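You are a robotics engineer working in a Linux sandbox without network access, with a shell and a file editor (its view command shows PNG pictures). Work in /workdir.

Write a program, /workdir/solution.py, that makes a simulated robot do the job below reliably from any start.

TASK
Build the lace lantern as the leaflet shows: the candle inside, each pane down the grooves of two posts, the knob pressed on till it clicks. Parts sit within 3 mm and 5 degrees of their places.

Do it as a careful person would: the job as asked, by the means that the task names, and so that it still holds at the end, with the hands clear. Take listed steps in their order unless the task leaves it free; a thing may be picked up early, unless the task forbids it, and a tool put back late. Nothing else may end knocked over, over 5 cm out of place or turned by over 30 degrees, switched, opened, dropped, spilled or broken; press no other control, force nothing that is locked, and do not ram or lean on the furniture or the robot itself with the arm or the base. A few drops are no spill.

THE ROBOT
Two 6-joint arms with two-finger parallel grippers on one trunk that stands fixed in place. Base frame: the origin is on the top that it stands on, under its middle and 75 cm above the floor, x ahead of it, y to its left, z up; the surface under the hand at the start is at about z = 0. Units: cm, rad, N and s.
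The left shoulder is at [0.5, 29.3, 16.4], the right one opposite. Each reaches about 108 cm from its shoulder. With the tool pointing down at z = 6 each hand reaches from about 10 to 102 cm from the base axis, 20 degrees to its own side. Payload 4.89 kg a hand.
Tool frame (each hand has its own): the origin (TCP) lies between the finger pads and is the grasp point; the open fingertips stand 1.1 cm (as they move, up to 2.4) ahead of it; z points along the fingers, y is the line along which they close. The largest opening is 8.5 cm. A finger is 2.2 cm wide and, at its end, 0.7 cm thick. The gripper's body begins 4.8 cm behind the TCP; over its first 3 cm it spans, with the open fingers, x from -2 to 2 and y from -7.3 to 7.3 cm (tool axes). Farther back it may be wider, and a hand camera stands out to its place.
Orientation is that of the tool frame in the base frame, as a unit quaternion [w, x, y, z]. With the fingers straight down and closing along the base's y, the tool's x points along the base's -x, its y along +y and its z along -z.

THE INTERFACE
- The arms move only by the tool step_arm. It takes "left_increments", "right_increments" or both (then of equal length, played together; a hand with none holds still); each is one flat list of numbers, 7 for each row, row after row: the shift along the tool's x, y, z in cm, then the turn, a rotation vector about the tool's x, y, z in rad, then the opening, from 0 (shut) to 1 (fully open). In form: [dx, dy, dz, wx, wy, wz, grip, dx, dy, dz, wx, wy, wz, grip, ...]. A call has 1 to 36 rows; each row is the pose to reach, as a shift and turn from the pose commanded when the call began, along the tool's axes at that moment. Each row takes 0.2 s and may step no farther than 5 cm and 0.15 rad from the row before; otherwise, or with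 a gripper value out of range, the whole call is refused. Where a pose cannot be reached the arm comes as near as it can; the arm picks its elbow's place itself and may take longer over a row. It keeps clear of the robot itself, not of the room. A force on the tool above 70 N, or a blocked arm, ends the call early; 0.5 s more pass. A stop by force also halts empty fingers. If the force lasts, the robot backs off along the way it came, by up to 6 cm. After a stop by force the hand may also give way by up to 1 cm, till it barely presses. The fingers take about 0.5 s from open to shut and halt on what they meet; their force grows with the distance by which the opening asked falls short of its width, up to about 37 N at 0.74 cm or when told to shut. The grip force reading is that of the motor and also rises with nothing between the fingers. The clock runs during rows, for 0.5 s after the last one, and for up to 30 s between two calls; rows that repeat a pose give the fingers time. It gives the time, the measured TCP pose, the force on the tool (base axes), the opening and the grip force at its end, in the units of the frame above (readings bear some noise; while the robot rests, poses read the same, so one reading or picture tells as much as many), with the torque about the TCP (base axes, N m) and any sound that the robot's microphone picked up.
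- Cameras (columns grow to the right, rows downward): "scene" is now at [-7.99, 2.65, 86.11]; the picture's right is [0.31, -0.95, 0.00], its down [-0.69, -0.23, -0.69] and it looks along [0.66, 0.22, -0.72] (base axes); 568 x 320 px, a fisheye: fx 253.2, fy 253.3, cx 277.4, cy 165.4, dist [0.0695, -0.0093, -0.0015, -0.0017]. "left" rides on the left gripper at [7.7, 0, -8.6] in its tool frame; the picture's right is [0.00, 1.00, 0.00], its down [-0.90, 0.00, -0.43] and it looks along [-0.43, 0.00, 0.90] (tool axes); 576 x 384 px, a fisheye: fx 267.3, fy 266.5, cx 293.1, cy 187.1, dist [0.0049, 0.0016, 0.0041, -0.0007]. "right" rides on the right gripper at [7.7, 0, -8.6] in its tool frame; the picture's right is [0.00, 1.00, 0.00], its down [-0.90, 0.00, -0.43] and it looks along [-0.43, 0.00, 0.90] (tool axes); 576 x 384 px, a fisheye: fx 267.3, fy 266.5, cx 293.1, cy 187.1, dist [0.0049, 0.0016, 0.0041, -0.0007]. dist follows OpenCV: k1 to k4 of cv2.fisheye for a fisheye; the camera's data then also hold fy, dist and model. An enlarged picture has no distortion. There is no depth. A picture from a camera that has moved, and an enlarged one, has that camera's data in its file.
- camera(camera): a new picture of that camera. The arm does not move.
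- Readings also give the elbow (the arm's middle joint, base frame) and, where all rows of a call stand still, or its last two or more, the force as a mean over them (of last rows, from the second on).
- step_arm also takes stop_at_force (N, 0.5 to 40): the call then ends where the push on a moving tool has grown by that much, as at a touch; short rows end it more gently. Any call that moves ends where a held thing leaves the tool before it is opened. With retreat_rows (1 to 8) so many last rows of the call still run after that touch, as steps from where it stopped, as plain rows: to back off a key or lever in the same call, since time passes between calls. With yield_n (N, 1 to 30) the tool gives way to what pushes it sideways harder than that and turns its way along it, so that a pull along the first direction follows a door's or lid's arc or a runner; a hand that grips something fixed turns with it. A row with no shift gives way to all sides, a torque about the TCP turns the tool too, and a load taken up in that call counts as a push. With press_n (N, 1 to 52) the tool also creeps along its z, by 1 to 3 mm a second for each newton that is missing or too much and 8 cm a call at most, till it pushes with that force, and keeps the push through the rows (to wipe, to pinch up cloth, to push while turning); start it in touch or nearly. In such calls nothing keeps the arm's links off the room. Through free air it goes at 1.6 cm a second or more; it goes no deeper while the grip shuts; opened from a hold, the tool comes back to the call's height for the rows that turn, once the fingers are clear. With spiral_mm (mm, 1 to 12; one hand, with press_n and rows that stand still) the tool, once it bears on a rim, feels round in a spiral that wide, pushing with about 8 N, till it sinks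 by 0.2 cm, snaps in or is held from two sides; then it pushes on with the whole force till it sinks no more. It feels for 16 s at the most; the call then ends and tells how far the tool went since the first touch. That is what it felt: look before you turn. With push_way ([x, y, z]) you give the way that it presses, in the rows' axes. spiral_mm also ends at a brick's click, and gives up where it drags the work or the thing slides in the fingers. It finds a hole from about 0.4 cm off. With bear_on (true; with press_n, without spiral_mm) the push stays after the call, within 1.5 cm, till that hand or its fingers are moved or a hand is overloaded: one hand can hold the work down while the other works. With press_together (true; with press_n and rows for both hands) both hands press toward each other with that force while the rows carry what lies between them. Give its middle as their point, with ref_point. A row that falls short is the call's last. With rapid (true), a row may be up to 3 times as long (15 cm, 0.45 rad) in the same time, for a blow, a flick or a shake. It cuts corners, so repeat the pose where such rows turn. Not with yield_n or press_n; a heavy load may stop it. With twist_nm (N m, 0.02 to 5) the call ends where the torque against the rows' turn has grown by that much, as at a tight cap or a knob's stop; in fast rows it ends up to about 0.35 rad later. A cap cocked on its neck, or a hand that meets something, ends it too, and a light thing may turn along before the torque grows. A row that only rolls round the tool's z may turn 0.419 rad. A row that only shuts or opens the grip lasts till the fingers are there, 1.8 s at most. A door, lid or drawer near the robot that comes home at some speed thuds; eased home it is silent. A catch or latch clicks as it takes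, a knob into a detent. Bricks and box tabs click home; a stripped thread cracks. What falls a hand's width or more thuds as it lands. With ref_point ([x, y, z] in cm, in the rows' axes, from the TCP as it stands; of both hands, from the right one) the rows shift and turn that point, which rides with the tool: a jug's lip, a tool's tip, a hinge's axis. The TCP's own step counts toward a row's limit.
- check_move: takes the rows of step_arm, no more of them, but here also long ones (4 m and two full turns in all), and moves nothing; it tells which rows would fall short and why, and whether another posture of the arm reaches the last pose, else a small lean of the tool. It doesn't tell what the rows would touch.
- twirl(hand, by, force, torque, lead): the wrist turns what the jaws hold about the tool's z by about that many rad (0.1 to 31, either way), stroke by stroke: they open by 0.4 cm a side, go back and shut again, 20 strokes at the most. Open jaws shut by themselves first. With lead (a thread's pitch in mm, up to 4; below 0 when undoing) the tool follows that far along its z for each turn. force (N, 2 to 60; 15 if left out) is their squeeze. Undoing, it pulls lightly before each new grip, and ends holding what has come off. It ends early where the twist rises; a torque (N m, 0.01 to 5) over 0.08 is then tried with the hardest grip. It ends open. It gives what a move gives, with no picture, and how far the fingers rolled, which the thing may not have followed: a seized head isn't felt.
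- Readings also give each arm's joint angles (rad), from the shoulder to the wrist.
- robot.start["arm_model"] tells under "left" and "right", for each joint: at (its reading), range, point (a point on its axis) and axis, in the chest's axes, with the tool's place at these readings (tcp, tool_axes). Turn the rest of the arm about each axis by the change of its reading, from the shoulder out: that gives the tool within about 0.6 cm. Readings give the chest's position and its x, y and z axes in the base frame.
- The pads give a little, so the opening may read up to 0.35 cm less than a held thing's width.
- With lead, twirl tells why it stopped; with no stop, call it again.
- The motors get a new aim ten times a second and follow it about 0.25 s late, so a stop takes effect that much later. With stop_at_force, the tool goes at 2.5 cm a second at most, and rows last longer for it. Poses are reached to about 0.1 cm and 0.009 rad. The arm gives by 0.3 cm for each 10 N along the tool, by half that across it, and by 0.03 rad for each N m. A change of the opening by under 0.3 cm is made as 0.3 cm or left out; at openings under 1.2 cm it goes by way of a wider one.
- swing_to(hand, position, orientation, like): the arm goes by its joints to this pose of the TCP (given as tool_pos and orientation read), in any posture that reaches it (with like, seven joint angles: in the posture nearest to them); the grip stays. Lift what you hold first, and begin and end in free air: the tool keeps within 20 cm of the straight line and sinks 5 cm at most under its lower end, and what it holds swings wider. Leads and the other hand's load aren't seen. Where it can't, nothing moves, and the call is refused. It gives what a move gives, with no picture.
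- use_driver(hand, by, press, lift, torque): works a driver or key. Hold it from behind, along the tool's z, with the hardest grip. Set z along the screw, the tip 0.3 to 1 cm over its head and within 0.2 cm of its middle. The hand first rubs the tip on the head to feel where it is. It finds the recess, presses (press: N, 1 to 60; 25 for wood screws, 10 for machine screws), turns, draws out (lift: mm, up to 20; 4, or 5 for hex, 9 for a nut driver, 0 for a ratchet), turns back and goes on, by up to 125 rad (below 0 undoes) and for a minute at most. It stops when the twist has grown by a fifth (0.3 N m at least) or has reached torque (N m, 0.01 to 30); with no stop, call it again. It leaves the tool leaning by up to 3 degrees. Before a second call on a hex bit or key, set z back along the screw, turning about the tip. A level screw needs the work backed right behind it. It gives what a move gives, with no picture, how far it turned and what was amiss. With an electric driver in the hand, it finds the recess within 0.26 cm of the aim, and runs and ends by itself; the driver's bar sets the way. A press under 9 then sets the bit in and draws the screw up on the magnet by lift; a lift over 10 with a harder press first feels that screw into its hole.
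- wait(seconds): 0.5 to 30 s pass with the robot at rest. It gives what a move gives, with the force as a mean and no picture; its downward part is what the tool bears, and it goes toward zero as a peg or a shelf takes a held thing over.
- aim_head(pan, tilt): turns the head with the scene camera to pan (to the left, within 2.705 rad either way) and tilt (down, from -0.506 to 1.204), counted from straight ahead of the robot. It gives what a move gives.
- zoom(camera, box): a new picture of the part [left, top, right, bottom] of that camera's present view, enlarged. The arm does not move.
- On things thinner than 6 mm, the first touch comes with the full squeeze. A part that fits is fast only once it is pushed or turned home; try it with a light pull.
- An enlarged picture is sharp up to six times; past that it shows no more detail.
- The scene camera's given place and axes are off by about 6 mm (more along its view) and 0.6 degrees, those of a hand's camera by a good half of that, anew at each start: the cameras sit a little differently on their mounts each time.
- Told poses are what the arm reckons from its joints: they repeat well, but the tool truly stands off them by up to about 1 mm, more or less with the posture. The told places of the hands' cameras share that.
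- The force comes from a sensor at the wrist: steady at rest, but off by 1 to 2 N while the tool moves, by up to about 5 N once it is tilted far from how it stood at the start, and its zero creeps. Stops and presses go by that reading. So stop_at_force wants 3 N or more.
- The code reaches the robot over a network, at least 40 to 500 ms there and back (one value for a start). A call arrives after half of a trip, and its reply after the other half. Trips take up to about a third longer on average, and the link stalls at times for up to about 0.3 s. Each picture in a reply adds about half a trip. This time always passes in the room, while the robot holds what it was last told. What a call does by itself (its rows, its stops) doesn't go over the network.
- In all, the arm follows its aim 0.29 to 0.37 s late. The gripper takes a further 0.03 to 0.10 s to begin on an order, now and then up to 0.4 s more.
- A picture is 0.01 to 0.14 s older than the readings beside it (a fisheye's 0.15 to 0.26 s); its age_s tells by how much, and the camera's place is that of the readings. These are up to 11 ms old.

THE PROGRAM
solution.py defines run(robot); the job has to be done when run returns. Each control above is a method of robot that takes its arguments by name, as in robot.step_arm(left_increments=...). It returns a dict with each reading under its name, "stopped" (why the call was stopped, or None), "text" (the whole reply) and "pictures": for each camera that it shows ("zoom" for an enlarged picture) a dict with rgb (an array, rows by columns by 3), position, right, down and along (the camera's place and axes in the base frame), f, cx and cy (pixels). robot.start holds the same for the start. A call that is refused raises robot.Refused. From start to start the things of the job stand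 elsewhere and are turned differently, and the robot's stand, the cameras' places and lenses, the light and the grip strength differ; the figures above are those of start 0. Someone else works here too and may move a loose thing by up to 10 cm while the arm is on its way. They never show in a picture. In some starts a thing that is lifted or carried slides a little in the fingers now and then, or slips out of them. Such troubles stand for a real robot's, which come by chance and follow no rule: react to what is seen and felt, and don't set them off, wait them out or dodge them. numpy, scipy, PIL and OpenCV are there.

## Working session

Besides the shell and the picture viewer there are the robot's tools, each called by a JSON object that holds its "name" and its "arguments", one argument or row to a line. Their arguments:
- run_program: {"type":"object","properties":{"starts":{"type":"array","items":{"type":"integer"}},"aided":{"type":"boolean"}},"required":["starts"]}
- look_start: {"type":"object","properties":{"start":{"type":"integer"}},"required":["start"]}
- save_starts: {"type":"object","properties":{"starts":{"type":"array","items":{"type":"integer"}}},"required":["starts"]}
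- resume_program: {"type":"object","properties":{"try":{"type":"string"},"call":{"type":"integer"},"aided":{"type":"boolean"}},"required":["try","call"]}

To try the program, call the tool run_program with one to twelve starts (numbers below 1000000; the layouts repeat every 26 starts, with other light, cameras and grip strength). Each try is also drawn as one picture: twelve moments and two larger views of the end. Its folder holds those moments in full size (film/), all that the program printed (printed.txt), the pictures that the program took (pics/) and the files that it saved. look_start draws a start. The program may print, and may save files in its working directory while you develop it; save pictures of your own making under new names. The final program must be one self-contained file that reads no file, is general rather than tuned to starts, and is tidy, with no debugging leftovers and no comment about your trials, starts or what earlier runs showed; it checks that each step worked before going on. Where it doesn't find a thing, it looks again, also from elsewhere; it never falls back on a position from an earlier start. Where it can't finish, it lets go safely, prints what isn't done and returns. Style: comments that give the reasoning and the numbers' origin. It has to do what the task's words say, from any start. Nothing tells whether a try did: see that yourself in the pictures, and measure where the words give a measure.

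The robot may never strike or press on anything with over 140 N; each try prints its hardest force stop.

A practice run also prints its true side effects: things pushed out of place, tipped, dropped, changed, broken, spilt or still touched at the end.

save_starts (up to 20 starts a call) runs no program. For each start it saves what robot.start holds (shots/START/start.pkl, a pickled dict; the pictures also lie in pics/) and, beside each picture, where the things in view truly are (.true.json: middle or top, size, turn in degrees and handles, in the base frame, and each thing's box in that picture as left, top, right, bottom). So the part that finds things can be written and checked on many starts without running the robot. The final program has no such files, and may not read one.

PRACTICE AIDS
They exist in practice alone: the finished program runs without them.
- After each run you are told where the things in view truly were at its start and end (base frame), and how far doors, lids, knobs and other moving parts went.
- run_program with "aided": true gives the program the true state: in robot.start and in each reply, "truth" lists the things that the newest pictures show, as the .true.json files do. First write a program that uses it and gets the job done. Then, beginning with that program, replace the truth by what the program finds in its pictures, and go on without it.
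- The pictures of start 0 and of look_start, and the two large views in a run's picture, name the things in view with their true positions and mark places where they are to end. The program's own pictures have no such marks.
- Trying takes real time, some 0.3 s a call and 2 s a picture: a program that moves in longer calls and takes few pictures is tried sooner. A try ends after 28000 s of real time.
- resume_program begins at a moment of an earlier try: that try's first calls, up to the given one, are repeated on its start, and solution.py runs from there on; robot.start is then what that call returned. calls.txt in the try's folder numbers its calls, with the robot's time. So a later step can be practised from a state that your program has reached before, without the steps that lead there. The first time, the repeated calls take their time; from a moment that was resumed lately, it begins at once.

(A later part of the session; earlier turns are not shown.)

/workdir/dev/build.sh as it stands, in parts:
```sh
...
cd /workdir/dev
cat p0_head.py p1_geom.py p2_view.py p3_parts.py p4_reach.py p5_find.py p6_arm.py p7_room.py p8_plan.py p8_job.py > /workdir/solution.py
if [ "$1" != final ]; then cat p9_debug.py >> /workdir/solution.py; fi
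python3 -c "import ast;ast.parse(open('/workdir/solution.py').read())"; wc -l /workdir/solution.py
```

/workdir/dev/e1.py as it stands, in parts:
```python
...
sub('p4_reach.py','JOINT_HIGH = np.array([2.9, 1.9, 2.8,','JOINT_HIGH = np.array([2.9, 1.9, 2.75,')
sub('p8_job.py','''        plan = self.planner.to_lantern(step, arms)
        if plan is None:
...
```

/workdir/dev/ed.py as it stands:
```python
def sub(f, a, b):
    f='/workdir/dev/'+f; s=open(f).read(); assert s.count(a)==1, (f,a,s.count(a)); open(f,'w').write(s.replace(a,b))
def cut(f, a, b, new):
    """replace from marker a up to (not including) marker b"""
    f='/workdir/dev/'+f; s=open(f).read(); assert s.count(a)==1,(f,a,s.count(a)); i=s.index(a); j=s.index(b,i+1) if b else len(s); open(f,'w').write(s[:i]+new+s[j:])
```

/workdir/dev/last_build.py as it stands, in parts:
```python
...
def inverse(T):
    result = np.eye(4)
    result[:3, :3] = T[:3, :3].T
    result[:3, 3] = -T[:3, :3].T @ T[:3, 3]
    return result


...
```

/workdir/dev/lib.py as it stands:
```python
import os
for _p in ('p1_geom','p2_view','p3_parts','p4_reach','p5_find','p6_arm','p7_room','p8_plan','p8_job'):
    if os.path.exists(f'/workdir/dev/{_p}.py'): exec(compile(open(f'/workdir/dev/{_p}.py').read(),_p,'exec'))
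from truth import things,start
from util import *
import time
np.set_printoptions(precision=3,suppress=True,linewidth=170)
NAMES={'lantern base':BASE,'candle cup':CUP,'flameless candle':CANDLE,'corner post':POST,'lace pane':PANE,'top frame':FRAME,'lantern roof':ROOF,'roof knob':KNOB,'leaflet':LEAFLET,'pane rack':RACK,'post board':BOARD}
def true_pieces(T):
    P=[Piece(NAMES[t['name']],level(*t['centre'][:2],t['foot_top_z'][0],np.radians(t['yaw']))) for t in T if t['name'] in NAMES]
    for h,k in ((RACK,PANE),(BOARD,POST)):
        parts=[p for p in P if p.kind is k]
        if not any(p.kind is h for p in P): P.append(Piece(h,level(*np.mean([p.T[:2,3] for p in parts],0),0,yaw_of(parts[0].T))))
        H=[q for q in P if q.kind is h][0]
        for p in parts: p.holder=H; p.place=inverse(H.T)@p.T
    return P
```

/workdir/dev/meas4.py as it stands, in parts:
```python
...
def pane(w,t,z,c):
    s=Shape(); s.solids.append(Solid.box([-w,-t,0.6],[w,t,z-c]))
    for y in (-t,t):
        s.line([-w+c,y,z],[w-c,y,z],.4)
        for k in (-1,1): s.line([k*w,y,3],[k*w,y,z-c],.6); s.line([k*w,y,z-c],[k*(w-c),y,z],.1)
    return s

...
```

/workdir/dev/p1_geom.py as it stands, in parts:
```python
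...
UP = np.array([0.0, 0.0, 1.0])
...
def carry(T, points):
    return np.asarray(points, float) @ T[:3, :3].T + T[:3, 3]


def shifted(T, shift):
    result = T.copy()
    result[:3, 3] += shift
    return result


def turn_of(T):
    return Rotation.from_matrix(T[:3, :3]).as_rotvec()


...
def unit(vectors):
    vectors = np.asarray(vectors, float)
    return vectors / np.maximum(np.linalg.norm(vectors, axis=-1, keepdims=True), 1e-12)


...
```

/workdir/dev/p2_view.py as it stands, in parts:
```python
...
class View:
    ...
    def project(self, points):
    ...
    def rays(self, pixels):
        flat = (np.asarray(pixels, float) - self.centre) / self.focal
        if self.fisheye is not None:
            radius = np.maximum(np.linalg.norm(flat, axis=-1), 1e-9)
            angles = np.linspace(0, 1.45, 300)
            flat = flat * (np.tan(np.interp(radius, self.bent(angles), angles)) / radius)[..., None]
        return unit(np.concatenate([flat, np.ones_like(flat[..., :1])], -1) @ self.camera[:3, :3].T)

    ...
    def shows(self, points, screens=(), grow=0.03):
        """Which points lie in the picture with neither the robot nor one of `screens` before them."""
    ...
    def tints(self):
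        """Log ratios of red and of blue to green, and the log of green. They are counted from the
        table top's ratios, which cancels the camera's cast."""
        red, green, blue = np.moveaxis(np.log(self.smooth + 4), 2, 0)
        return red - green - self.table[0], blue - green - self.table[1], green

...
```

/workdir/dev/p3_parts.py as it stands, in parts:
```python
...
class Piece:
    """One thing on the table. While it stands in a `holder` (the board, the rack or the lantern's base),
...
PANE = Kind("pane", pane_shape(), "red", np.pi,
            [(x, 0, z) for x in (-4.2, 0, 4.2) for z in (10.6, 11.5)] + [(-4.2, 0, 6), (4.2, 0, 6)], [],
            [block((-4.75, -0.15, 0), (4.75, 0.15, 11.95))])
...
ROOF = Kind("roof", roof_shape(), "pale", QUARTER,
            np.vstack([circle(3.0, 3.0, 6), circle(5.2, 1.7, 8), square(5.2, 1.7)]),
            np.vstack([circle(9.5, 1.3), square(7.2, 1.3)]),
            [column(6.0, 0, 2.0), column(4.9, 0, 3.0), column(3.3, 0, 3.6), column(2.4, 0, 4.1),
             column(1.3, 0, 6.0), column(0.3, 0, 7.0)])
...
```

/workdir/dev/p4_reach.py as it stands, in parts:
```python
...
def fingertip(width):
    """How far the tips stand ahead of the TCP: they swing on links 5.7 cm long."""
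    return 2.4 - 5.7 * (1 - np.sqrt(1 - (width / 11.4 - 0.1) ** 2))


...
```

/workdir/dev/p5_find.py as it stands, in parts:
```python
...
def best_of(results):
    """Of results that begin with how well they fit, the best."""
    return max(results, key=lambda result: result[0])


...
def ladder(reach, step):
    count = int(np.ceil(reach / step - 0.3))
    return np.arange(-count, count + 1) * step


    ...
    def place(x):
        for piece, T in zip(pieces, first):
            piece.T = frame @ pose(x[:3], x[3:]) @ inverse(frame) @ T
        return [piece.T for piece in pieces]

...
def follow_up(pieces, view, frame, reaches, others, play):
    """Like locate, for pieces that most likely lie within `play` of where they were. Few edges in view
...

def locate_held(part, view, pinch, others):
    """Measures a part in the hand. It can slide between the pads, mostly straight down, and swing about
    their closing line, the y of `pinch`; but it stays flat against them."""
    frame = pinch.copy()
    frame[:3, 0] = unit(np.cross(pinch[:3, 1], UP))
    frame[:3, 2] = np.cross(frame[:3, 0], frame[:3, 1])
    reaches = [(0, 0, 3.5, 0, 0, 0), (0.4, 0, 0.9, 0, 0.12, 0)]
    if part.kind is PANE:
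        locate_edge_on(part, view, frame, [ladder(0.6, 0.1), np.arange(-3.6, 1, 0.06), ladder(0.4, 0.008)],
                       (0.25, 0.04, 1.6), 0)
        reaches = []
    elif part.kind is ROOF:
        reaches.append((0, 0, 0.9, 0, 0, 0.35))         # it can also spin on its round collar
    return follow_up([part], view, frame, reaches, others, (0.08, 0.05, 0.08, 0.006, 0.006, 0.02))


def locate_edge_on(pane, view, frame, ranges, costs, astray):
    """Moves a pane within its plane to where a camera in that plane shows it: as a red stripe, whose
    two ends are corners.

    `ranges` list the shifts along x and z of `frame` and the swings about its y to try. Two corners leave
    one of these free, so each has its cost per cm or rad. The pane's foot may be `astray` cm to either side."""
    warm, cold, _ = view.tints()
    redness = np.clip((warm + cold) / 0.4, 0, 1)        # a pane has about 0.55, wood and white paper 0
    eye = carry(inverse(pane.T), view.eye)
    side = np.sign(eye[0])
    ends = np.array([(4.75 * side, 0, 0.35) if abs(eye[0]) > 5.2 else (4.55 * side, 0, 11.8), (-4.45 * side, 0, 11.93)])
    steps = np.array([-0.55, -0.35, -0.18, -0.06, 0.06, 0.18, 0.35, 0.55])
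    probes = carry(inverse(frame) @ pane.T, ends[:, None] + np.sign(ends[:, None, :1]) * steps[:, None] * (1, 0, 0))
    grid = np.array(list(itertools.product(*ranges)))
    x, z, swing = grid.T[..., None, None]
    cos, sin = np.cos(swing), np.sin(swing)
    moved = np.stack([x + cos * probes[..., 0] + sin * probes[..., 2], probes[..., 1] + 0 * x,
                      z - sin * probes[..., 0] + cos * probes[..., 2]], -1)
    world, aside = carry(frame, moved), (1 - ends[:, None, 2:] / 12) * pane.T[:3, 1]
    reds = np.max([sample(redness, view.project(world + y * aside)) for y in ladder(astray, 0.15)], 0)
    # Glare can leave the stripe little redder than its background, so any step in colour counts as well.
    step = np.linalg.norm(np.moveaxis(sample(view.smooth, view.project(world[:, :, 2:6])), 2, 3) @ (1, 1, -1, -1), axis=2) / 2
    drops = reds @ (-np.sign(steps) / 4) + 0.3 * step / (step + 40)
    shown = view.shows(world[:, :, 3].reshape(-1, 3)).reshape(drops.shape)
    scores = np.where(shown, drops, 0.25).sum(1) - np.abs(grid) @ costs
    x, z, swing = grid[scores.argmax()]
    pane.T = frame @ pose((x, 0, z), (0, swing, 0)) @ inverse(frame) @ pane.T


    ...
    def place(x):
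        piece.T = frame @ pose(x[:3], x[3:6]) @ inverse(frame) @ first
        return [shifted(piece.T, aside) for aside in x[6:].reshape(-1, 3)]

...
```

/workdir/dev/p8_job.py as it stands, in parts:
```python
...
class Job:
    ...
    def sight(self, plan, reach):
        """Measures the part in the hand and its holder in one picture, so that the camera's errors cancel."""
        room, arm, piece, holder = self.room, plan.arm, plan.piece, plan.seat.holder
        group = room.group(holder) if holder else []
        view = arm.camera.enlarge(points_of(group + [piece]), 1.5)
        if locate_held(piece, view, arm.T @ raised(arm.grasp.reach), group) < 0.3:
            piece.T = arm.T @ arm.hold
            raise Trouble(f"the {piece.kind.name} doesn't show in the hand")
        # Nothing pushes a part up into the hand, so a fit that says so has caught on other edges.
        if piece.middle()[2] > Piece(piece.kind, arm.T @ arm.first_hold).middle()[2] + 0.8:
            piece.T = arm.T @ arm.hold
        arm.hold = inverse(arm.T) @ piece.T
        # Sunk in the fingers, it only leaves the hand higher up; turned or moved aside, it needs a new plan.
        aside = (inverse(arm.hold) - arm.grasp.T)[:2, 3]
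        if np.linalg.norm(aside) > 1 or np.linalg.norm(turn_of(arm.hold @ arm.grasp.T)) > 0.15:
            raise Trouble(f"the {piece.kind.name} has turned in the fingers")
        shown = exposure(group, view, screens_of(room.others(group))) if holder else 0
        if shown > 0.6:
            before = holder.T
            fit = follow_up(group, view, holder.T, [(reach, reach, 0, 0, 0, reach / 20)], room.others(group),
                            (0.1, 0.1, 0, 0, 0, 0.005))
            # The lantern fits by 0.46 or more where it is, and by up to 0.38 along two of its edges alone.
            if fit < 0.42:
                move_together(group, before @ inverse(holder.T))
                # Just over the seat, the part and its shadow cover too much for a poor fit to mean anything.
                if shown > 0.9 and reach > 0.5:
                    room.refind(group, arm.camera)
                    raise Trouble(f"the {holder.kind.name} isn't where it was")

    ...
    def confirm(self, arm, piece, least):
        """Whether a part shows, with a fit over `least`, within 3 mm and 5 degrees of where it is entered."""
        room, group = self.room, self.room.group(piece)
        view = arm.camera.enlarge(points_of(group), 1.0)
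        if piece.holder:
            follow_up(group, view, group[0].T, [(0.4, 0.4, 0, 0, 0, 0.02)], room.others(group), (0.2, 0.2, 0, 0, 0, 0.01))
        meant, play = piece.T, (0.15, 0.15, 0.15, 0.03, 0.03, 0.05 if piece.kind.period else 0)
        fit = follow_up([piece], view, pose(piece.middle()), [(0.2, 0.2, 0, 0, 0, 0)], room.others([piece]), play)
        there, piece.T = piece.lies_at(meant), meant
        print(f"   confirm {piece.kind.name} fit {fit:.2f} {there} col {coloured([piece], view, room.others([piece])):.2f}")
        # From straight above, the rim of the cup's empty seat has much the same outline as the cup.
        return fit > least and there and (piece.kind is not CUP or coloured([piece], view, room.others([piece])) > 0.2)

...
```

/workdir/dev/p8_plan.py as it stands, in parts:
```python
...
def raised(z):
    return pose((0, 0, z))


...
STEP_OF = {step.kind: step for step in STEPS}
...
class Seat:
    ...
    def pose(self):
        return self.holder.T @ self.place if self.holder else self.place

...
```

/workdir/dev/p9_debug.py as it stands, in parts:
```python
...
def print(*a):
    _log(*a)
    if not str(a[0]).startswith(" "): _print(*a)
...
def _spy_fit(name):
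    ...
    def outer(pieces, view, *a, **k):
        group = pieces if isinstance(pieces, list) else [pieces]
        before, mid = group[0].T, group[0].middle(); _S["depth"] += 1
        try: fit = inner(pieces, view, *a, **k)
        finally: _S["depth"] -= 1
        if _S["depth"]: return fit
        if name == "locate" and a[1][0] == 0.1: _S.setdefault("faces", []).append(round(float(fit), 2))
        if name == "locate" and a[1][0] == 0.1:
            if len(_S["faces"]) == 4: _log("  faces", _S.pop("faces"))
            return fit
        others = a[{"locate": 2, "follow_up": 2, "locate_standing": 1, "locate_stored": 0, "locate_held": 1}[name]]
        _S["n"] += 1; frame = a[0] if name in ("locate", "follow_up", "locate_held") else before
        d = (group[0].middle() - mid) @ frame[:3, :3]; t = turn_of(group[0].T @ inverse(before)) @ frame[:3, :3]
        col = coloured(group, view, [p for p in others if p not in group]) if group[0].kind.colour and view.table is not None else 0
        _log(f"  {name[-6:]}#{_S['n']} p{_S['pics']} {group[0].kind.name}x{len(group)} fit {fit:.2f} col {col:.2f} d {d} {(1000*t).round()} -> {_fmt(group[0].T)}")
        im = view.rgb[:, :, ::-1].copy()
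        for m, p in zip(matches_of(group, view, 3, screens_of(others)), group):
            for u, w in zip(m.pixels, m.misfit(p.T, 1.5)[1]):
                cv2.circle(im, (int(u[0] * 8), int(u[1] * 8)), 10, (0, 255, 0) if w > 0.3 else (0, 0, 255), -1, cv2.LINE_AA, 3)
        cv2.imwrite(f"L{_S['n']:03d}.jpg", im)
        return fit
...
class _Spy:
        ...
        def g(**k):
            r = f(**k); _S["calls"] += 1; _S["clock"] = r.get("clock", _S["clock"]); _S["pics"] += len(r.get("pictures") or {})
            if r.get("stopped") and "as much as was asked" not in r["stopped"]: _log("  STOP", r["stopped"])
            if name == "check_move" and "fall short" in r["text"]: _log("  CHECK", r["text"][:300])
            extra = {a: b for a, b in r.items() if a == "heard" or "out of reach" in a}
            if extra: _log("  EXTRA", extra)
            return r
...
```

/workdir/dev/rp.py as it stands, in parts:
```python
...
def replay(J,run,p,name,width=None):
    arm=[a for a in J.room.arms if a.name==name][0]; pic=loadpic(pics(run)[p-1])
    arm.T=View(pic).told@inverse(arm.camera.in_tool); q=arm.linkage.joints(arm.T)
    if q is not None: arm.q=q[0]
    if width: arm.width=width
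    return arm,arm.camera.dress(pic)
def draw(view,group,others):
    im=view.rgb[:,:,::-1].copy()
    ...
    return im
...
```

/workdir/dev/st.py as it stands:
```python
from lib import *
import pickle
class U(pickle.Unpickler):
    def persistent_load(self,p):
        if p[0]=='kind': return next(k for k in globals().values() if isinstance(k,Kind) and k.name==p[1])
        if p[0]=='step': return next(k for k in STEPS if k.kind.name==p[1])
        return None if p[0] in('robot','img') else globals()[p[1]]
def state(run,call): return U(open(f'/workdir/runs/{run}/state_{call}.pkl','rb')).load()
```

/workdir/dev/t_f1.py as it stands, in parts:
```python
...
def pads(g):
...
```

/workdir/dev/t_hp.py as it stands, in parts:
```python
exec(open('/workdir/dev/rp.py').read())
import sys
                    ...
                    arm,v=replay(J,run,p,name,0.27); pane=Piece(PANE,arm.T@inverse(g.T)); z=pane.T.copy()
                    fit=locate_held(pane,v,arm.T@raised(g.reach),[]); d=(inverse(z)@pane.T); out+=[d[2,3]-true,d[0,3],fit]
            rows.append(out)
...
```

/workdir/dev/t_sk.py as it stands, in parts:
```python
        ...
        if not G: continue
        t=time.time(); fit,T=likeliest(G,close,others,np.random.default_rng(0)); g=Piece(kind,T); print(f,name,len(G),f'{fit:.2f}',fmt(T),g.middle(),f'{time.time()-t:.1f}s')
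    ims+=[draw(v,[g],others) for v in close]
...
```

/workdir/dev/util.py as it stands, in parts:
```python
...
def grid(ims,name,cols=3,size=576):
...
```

View /workdir/pics/m1.png

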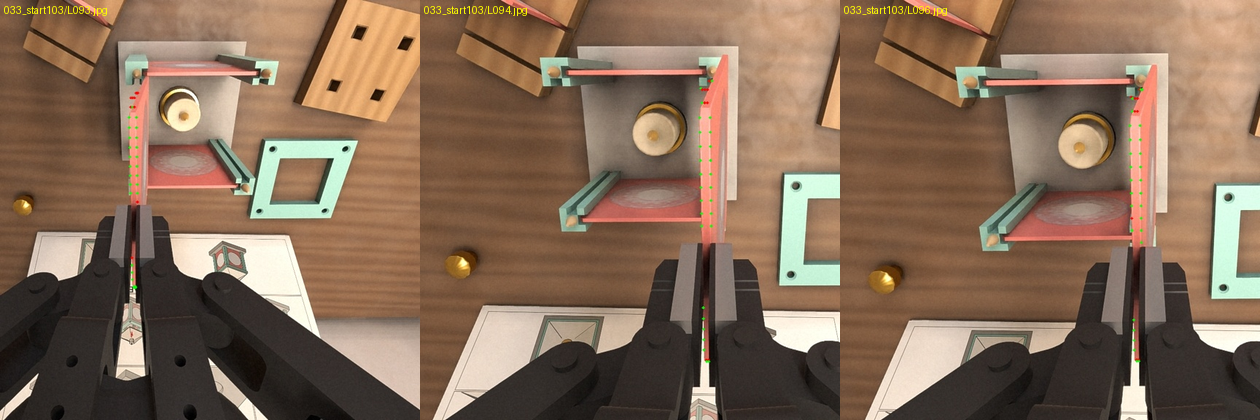

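```bash
cd /workdir/dev; cat > e4.py <<'E'
from ed import *
cut('p5_find.py','def locate_held(part, view, pinch, others):','def locate_edge_on','''def locate_held(part, view, pinch, tips, others):
    """Measures a part in the hand. It can slide between the pads, mostly straight down, and swing about
    their closing line, the y of `pinch`; but it stays flat against them. `tips` is the fingertips' place."""
    def sliding_frame(across):
        frame, sideways = pinch.copy(), unit(np.cross(across, UP))
        frame[:3, :3] = np.column_stack([sideways, across, np.cross(sideways, across)])
        return frame

    def slide_pane():
        ranges = ladder(0.6, 0.1), np.arange(-3.8, 1, 0.06), ladder(0.4, 0.008)
        locate_edge_on(part, view, sliding_frame(part.T[:3, 1]), ranges, (0.25, 0.04, 1.6), 0)

    play, reaches = (0.08, 0.05, 0.08, 0.006, 0.006, 0.02), [(0, 0, 3.5, 0, 0, 0), (0.4, 0, 0.9, 0, 0.12, 0)]
    if part.kind is ROOF:
        reaches.append((0, 0, 0.9, 0, 0, 0.35))         # it can also spin on its round collar
    elif part.kind is PANE:
        first, reaches = part.T, []
        slide_pane()
        # Caught by its rim alone, a pane also rolls about the fingertips.
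        if carry(inverse(part.T), tips)[2] > 10.7:
            slid, rim = part.T, shifted(part.T, tips - part.T[:3, 3])
            follow_up([part], view, rim, [(0, 0, 0, 0.2, 0, 0)], others, (0, 0, 0, 0.01, 0, 0))
            part.T = part.T @ inverse(slid) @ first
            slide_pane()
    return follow_up([part], view, sliding_frame(pinch[:3, 1]), reaches, others, play)


''')
sub('p8_job.py','''        if locate_held(piece, view, arm.T @ raised(arm.grasp.reach), group) < 0.3:''','''        tips = carry(arm.T, fingertip(arm.width) * UP)
        if locate_held(piece, view, arm.T @ raised(arm.grasp.reach), tips, group) < 0.3:''')
sub('p9_debug.py','"locate_held": 1}','"locate_held": 2}')
sub('t_hp.py','arm.T@raised(g.reach),[])','arm.T@raised(g.reach),carry(arm.T,2.4*UP),[])')
E
python3 e4.py; cat > t_tmp.py <<'E'
exec(open('/workdir/dev/rp.py').read())
run='033_start103'; J=state(run,228); g=STEP_OF[PANE].upright[0]; ims=[]; hold=inverse(g.T)
for p in (78,79,80,81):
    arm,v=replay(J,run,p,'right',0.27); pane=Piece(PANE,arm.T@hold); t=time.time()
    fit=locate_held(pane,v,arm.T@raised(g.reach),carry(arm.T,2.4*UP),[]); hold=inverse(arm.T)@pane.T
    d=g.T@hold; print(p,f'{fit:.2f}',carry(d,(0,0,11.95)),turn_of(d),f'{time.time()-t:.1f}s'); ims.append(draw(v,[pane],[]))
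grid(ims,'m1',2,600)
E
python3 t_tmp.py
```

```text
78 0.51 [-0.785 -0.004  8.153] [ 0.002 -0.137  0.007] 1.4s
79 0.60 [-0.795 -0.01   8.064] [ 0.003 -0.144  0.006] 1.2s
80 0.59 [-0.821 -0.008  8.098] [ 0.002 -0.143  0.007] 1.1s
81 0.53 [-0.847 -0.011  7.931] [-0.063 -0.087 -0.004] 1.4s
```

View /workdir/pics/m1.png

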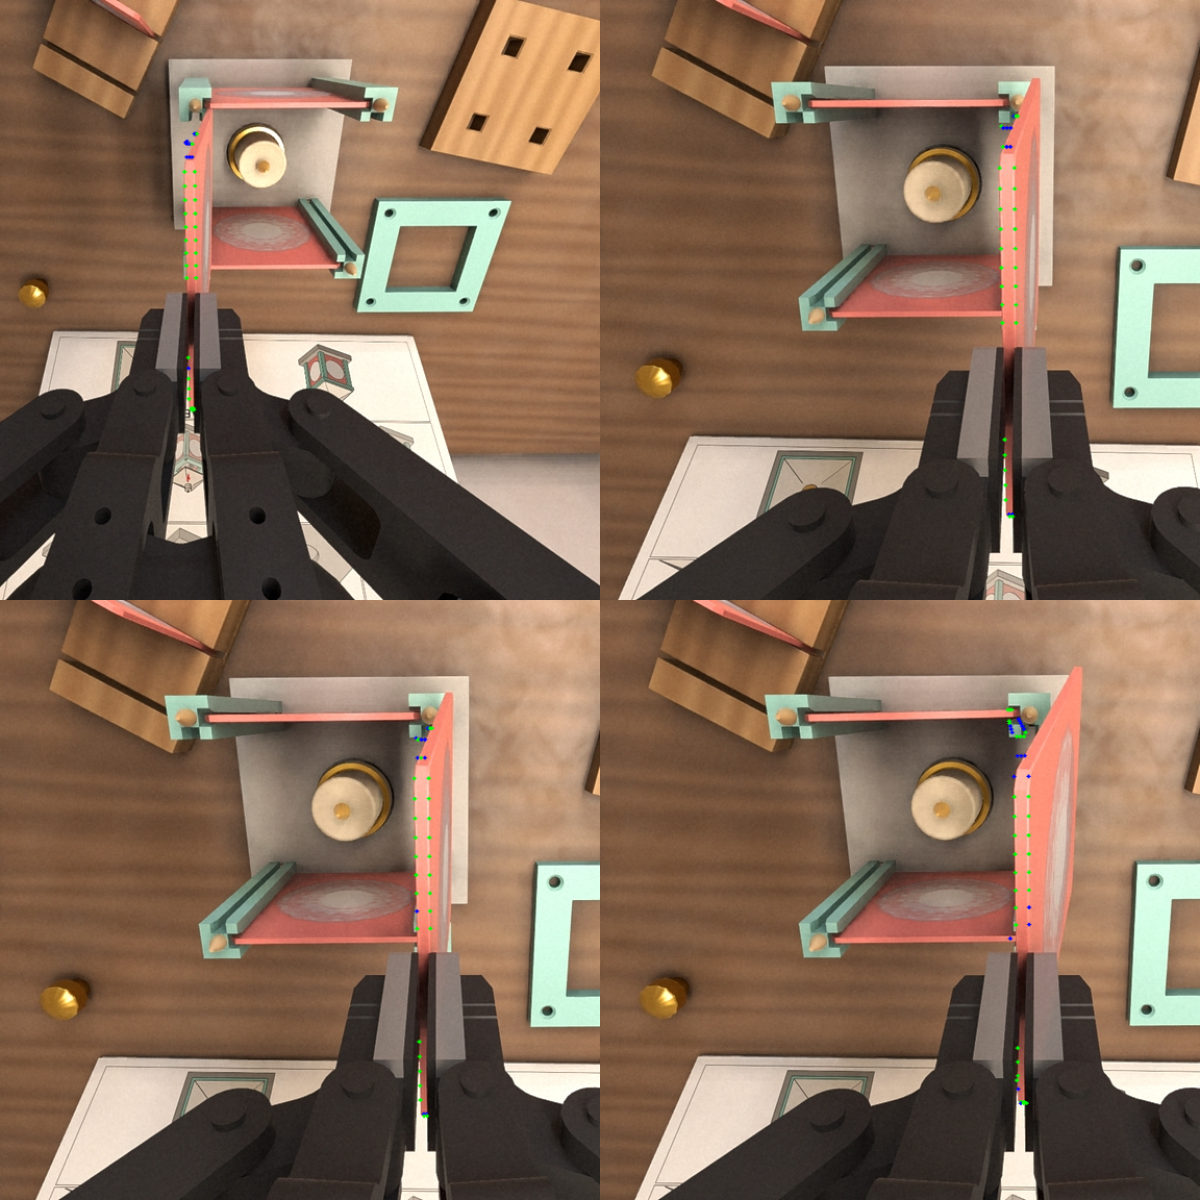

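```bash
cd /workdir/dev; cat > e5.py <<'E'
from ed import *
cut('p5_find.py','    def slide_pane():','def locate_edge_on','''    play, first = (0.08, 0.05, 0.08, 0.006, 0.006, 0.02), part.T

    def pane_at(roll, depths):
        """The fit and pose of a pane that has rolled about the fingertips and sunk by one of `depths`."""
        rim = shifted(first, tips - first[:3, 3])
        part.T = rim @ pose(turn=(roll, 0, 0)) @ inverse(rim) @ first
        frame = sliding_frame(part.T[:3, 1])
        locate_edge_on(part, view, frame, (ladder(0.6, 0.1), -depths, ladder(0.4, 0.008)), (0.25, 0.04, 1.6), 0)
        return follow_up([part], view, frame, [], others, play), part.T

    if part.kind is not PANE:
        spins = [(0, 0, 0.9, 0, 0, 0.35)] * (part.kind is ROOF)        # a roof can also spin on its round collar
        return follow_up([part], view, sliding_frame(pinch[:3, 1]),
                         [(0, 0, 3.5, 0, 0, 0), (0.4, 0, 0.9, 0, 0.12, 0), *spins], others, play)
    fit, part.T = pane_at(0, np.arange(-1, 3.8, 0.06))
    # Caught by its rim alone, a pane doesn't stay flat against the pads.
    held = PANE.height - carry(inverse(first), tips)[2]
    if PANE.height - carry(inverse(part.T), tips)[2] < 1.2:
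        fit, part.T = best_of([(fit, part.T)] + [pane_at(roll, held - np.arange(-0.2, 1.4, 0.06)) for roll in ladder(0.24, 0.02)])
    return fit


''')
E
python3 e5.py; python3 t_tmp.py
```

```text
78 0.53 [-0.602 -0.014  7.858] [-0.02  -0.187  0.007] 5.8s
79 0.59 [-0.757 -0.015  7.888] [-0.02  -0.176  0.005] 5.6s
80 0.63 [-0.889 -0.005  8.176] [-0.06  -0.137  0.002] 5.6s
81 0.54 [-1.027 -0.006  8.05 ] [-0.058 -0.101 -0.005] 5.6s
```

View /workdir/pics/m1.png

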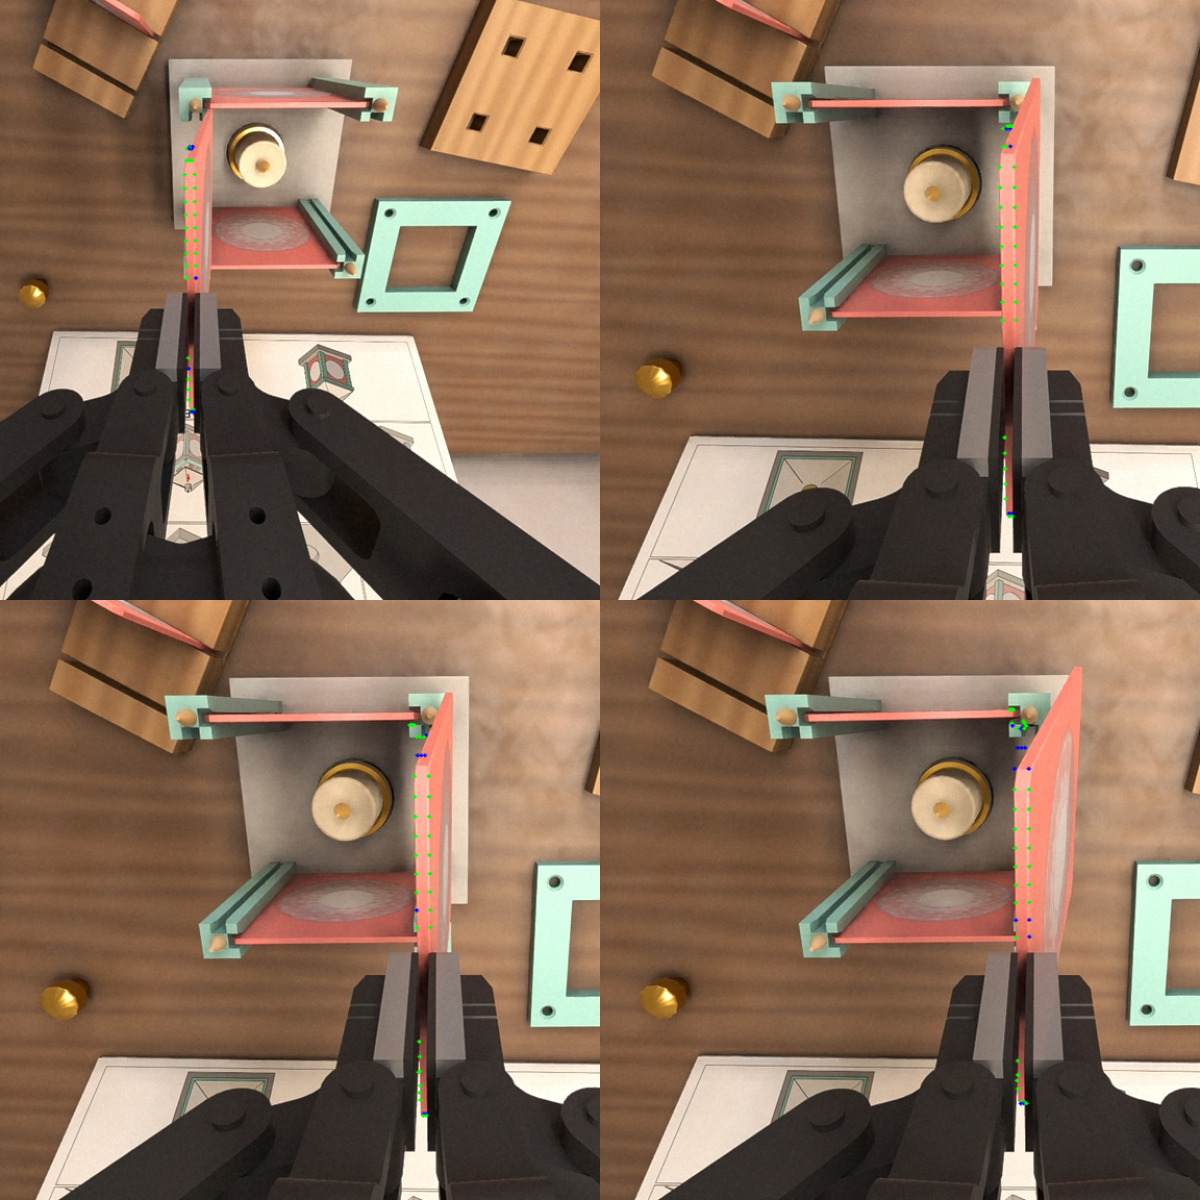

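```bash
cd /workdir/dev; cat > t_tmp2.py <<'E'
exec(open('/workdir/dev/rp.py').read())
run='033_start103'; J=state(run,228); g=STEP_OF[PANE].upright[0]; ims=[]; hold=inverse(g.T)
_f=follow_up
def follow_up(P,v,*a):
    fit=_f(P,v,*a); d=g.T@inverse(arm.T)@P[0].T; print(f'{fit:.2f}',carry(d,(0,0,11.95)),turn_of(d)); ims.append(draw(v,P,[])[:400,200:600]); return fit
for p in (79,):
    arm,v=replay(J,run,p,'right',0.27); pane=Piece(PANE,arm.T@hold); t=time.time(); print(v.size)
    fit=locate_held(pane,v,arm.T@raised(g.reach),carry(arm.T,2.4*UP),[])
grid(ims[5:11],'m1',3,400)
E
python3 t_tmp2.py
```

```text
[576 576]Traceback (most recent call last):
  File "/workdir/dev/t_tmp2.py", line 9, in <module>
    grid(ims[5:11],'m1',3,400)
    ~~~~^^^^^^^^^^^^^^^^^^^^^^
  File "/workdir/dev/util.py", line 14, in grid
    h=max(i.shape[0] for i in ims); M=np.zeros((h*((len(ims)+cols-1)//cols),size*cols,3),np.uint8)
ValueError: max() iterable argument is empty
```

```bash
cd /workdir/dev; sed -i 's/^for p in (79,):/import lib; lib.follow_up=follow_up\nfor p in (79,):/' t_tmp2.py; python3 t_tmp2.py
```

```text
[576 576]
0.36 [-0.093 -0.016 11.998] [-0.001 -0.036 -0.005]Traceback (most recent call last):
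  File "/workdir/dev/t_tmp2.py", line 10, in <module>
    grid(ims[5:11],'m1',3,400)
    ~~~~^^^^^^^^^^^^^^^^^^^^^^
  File "/workdir/dev/util.py", line 14, in grid
    h=max(i.shape[0] for i in ims); M=np.zeros((h*((len(ims)+cols-1)//cols),size*cols,3),np.uint8)
ValueError: max() iterable argument is empty
```

```bash
cd /workdir/dev; sed -i 's/    if PANE.height - carry(inverse(part.T), tips)\[2\] < 1.2:/    if fit < 0.5 or PANE.height - carry(inverse(part.T), tips)[2] < 1.2:/' p5_find.py; python3 t_tmp2.py
```

```text
[576 576]
0.36 [-0.093 -0.016 11.998] [-0.001 -0.036 -0.005]
0.44 [ 0.028 -0.02   7.879] [-0.239 -0.018 -0.001]
0.43 [ 0.026 -0.02   7.88 ] [-0.221 -0.018 -0.001]
0.45 [ 0.02  -0.019  7.887] [-0.2   -0.019 -0.001]
0.47 [ 0.027 -0.019  7.882] [-0.183 -0.019 -0.   ]
0.43 [ 0.124 -0.021  7.825] [-0.157 -0.011 -0.   ]
0.41 [ 0.12  -0.02   7.826] [-0.135 -0.011 -0.   ]
0.43 [ 0.132 -0.021  7.821] [-0.116 -0.01   0.   ]
0.43 [ 0.125 -0.022  7.825] [-0.098 -0.011 -0.   ]
0.45 [ 0.132 -0.021  7.823] [-0.081 -0.01   0.001]
0.46 [ 0.127 -0.019  7.828] [-0.056 -0.01   0.001]
0.53 [ 0.083 -0.017  7.915] [-0.039  0.004  0.   ]
0.50 [ 0.086 -0.017  7.916] [-0.023  0.004  0.001]
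0.50 [-0.207 -0.019  7.775] [-0.    -0.096  0.003]
0.49 [-0.051 -0.017  7.856] [ 0.022 -0.042  0.003]
0.46 [ 0.136 -0.017  7.927] [0.04  0.015 0.001]
0.45 [ 0.067 -0.01   8.177] [ 0.06   0.057 -0.002]
0.38 [ 0.084 -0.01   8.168] [ 0.084  0.057 -0.003]
0.41 [-0.004 -0.015  7.956] [ 0.1   -0.01   0.002]
0.43 [-0.008 -0.015  7.965] [ 0.121 -0.008  0.002]
0.40 [-0.028 -0.015  7.982] [ 0.138 -0.008  0.002]
0.42 [-0.019 -0.015  7.974] [ 0.159 -0.009  0.002]
0.39 [-0.022 -0.016  7.914] [ 0.179 -0.024  0.004]
0.36 [ 0.025 -0.016  7.973] [ 0.2   -0.001  0.001]
0.39 [ 0.016 -0.016  7.982] [ 0.218 -0.     0.001]
0.36 [-0.028 -0.016  7.92 ] [ 0.239 -0.024  0.004]
```

View /workdir/pics/m1.png

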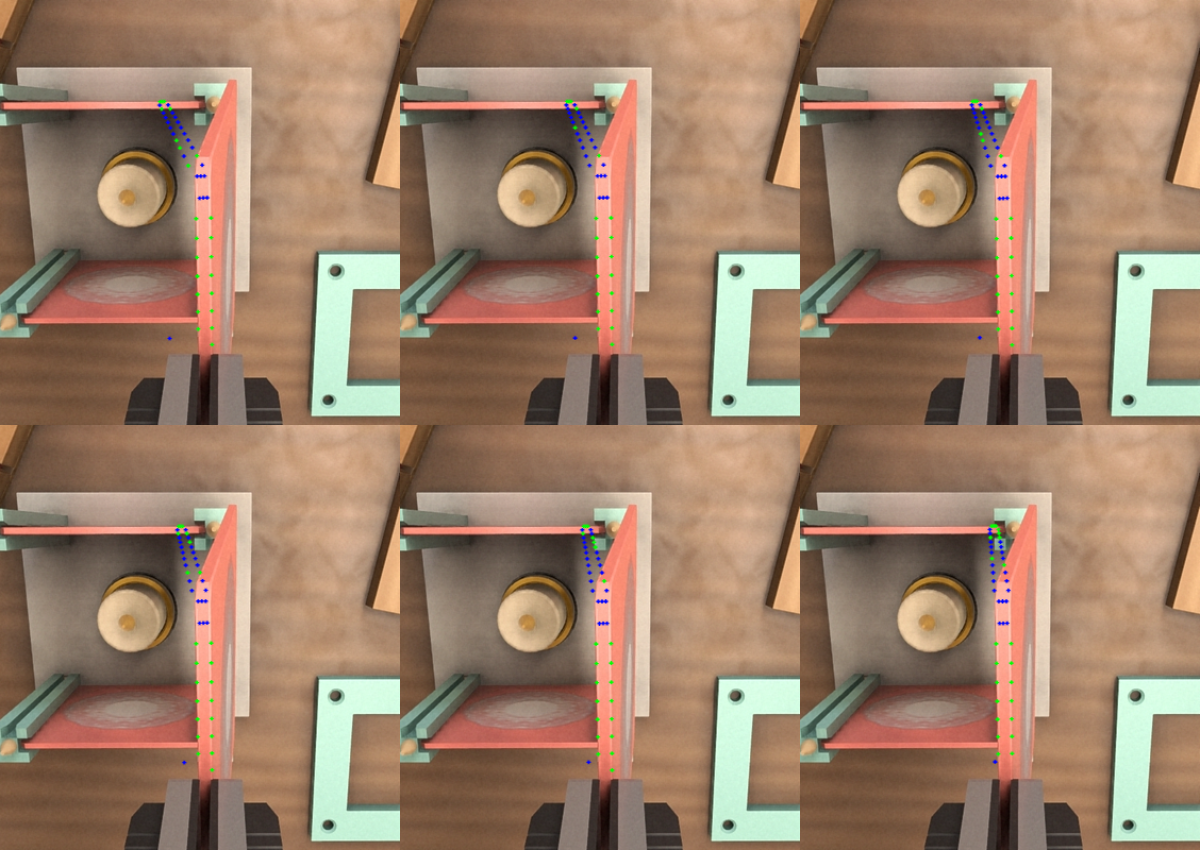

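```bash
cd /workdir/dev; cat > e6.py <<'E'
from ed import *
sub('p5_find.py','def pane_at(roll, depths):','def pane_at(roll, aside, depths):')
sub('p5_find.py','(ladder(0.6, 0.1), -depths, ladder(0.4, 0.008)), (0.25, 0.04, 1.6), 0)','(ladder(aside, 0.1), -depths, ladder(0.4, 0.008)), (0.15 / aside, 0.04, 1.6), 0)')
sub('p5_find.py','pane_at(0, np.arange(-1, 3.8, 0.06))','pane_at(0, 0.6, np.arange(-1, 3.8, 0.06))')
sub('p5_find.py','pane_at(roll, held - np.arange(-0.2, 1.4, 0.06)) for roll in ladder(0.24, 0.02)','pane_at(roll, 2.5, held - np.arange(0, 1, 0.08)) for roll in ladder(0.24, 0.02)')
E
python3 e6.py; sed -i 's/grid(ims\[5:11\]/grid(ims[15:21]/' t_tmp2.py; python3 t_tmp2.py
```

```text
[576 576]
0.36 [-0.093 -0.016 11.998] [-0.001 -0.036 -0.005]
0.45 [-0.189 -0.012  8.046] [-0.238 -0.024 -0.001]
0.47 [-0.297 -0.012  8.058] [-0.217 -0.045 -0.002]
0.48 [-0.296 -0.011  8.058] [-0.197 -0.045 -0.002]
0.47 [-0.296 -0.011  8.057] [-0.177 -0.045 -0.001]
0.47 [-0.293 -0.011  8.056] [-0.157 -0.045 -0.001]
0.49 [-0.293 -0.011  8.055] [-0.138 -0.046 -0.   ]
0.50 [-0.293 -0.011  8.056] [-0.117 -0.045  0.   ]
0.53 [-0.295 -0.013  8.057] [-0.099 -0.046 -0.   ]
0.53 [-0.292 -0.011  8.058] [-0.083 -0.045  0.002]
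0.53 [-0.296 -0.01   8.064] [-0.056 -0.045  0.001]
0.55 [-0.208 -0.01   8.087] [-0.039 -0.021  0.001]
0.63 [-0.915 -0.01   8.033] [-0.02  -0.2    0.006]
0.58 [-0.837 -0.01   8.082] [-0.001 -0.149  0.006]
0.62 [-0.26  -0.015  7.942] [ 0.03  -0.067  0.003]
0.48 [-0.131 -0.01   8.103] [ 0.044 -0.002  0.002]
0.57 [-0.567  0.001  8.518] [0.067 0.001 0.   ]
0.52 [-0.569 -0.024  8.519] [ 0.072  0.002 -0.008]
0.37 [-0.919 -0.064  8.871] [ 0.101  0.011 -0.003]
0.33 [-0.786 -0.067  8.802] [ 0.119  0.022 -0.003]
0.39 [-0.49  -0.031  8.395] [ 0.141 -0.008 -0.008]
0.32 [-0.408 -0.074  8.358] [ 0.16  -0.    -0.002]
0.41 [-0.214 -0.009  8.183] [ 0.18  -0.001  0.001]
0.40 [-0.205 -0.009  8.176] [ 0.2   -0.002  0.001]
0.39 [-0.257 -0.011  8.123] [ 0.219 -0.024  0.004]
0.38 [-0.207 -0.01   8.183] [ 0.239 -0.001  0.001]
```

View /workdir/pics/m1.png

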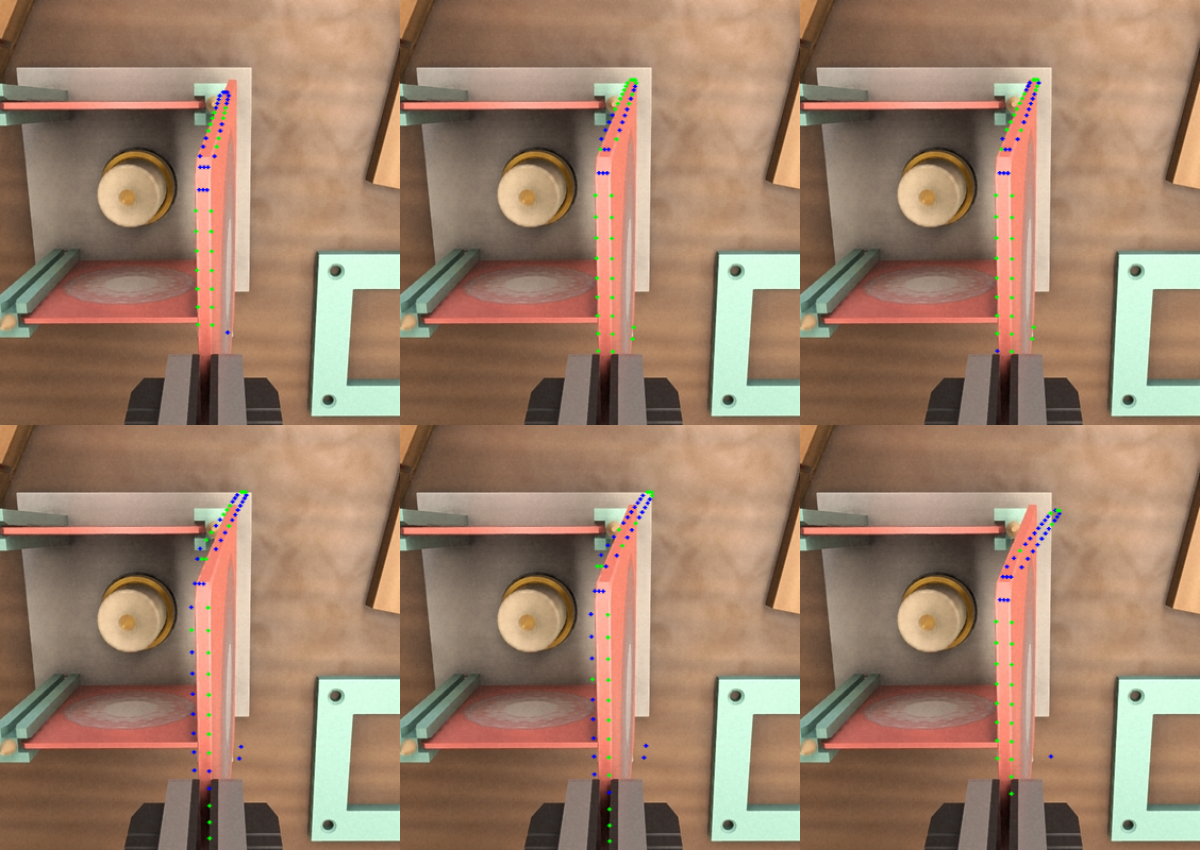

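```bash
cd /workdir/dev; cat > t_tmp2.py <<'E'
exec(open('/workdir/dev/rp.py').read())
run='033_start103'; J=state(run,228); g=STEP_OF[PANE].upright[0]; ims=[]; hold=inverse(g.T)
def silhouette(T,v,red):
    c=carry(T,[(x,y,z) for y in(-.15,.15) for x,z in((4.4,0),(4.75,.35),(4.75,11.6),(4.4,11.95),(-4.4,0),(-4.75,.35),(-4.75,11.6),(-4.4,11.95))])
    h=cv2.convexHull(np.rint(v.project(c)*8).astype(np.int32)); m=cv2.fillConvexPoly(np.zeros(red.shape,np.uint8),h,1,8,3)
    return (m*red).sum()/1000
import lib
_f=follow_up
def follow_up(P,v,*a):
    fit=_f(P,v,*a); d=g.T@inverse(arm.T)@P[0].T; out.append((silhouette(P[0].T,v,red),fit,carry(d,(0,0,11.95)),turn_of(d),draw(v,P,[]))); return fit
lib.follow_up=follow_up
for p in (78,79,80,81):
    arm,v=replay(J,run,p,'right',0.27); pane=Piece(PANE,arm.T@hold); out=[]
    warm,cold,_=v.tints(); red=np.clip((warm+cold)/0.4,0,1)*2-1
    px=np.stack(np.meshgrid(np.arange(0,v.size[0],2.),np.arange(0,v.size[1],2.)),-1); ok=v.shows((v.eye+v.rays(px)*14).reshape(-1,3)).reshape(px.shape[:2]); red*=cv2.resize(ok.astype(np.float32),tuple(map(int,v.size)))
    fit=locate_held(pane,v,arm.T@raised(g.reach),carry(arm.T,2.4*UP),[])
    out.sort(key=lambda o:-o[0])
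    for o in out[:4]: print(p,f'{o[0]:.2f} {o[1]:.2f}',o[2],o[3])
    ims.append(out[0][4])
grid(ims,'m1',2,500)
E
python3 t_tmp2.py
```

```text
78 2.22 0.53 [-0.357 -0.008  8.054] [ 0.03  -0.074  0.002]
78 2.17 0.44 [-0.142 -0.009  8.082] [0.046 0.    0.001]
78 1.74 0.51 [-0.668 -0.008  8.092] [ 0.    -0.135  0.007]
78 1.68 0.48 [-0.921 -0.009  8.204] [ 0.    -0.152  0.005]
79 3.92 0.62 [-0.26  -0.015  7.942] [ 0.03  -0.067  0.003]
79 3.79 0.48 [-0.131 -0.01   8.103] [ 0.044 -0.002  0.002]
79 3.61 0.57 [-0.567  0.001  8.518] [0.067 0.001 0.   ]
79 3.40 0.52 [-0.569 -0.024  8.519] [ 0.072  0.002 -0.008]
80 3.29 0.62 [-0.265 -0.013  7.955] [ 0.03  -0.065  0.004]
80 3.17 0.50 [-0.172 -0.008  8.142] [ 0.045 -0.001  0.002]
80 2.83 0.53 [-0.759 -0.025  8.626] [ 0.064 -0.015 -0.009]
80 2.34 0.59 [-0.644 -0.013  7.993] [-0.    -0.129  0.006]
81 4.22 0.52 [-0.776 -0.017  7.953] [ 0.075 -0.066 -0.003]
81 3.90 0.52 [-0.732 -0.001  8.096] [ 0.091 -0.024  0.002]
81 3.87 0.48 [-1.128 -0.013  7.999] [ 0.059 -0.125  0.   ]
81 3.44 0.52 [-1.198 -0.009  7.878] [ 0.039 -0.167  0.   ]
```

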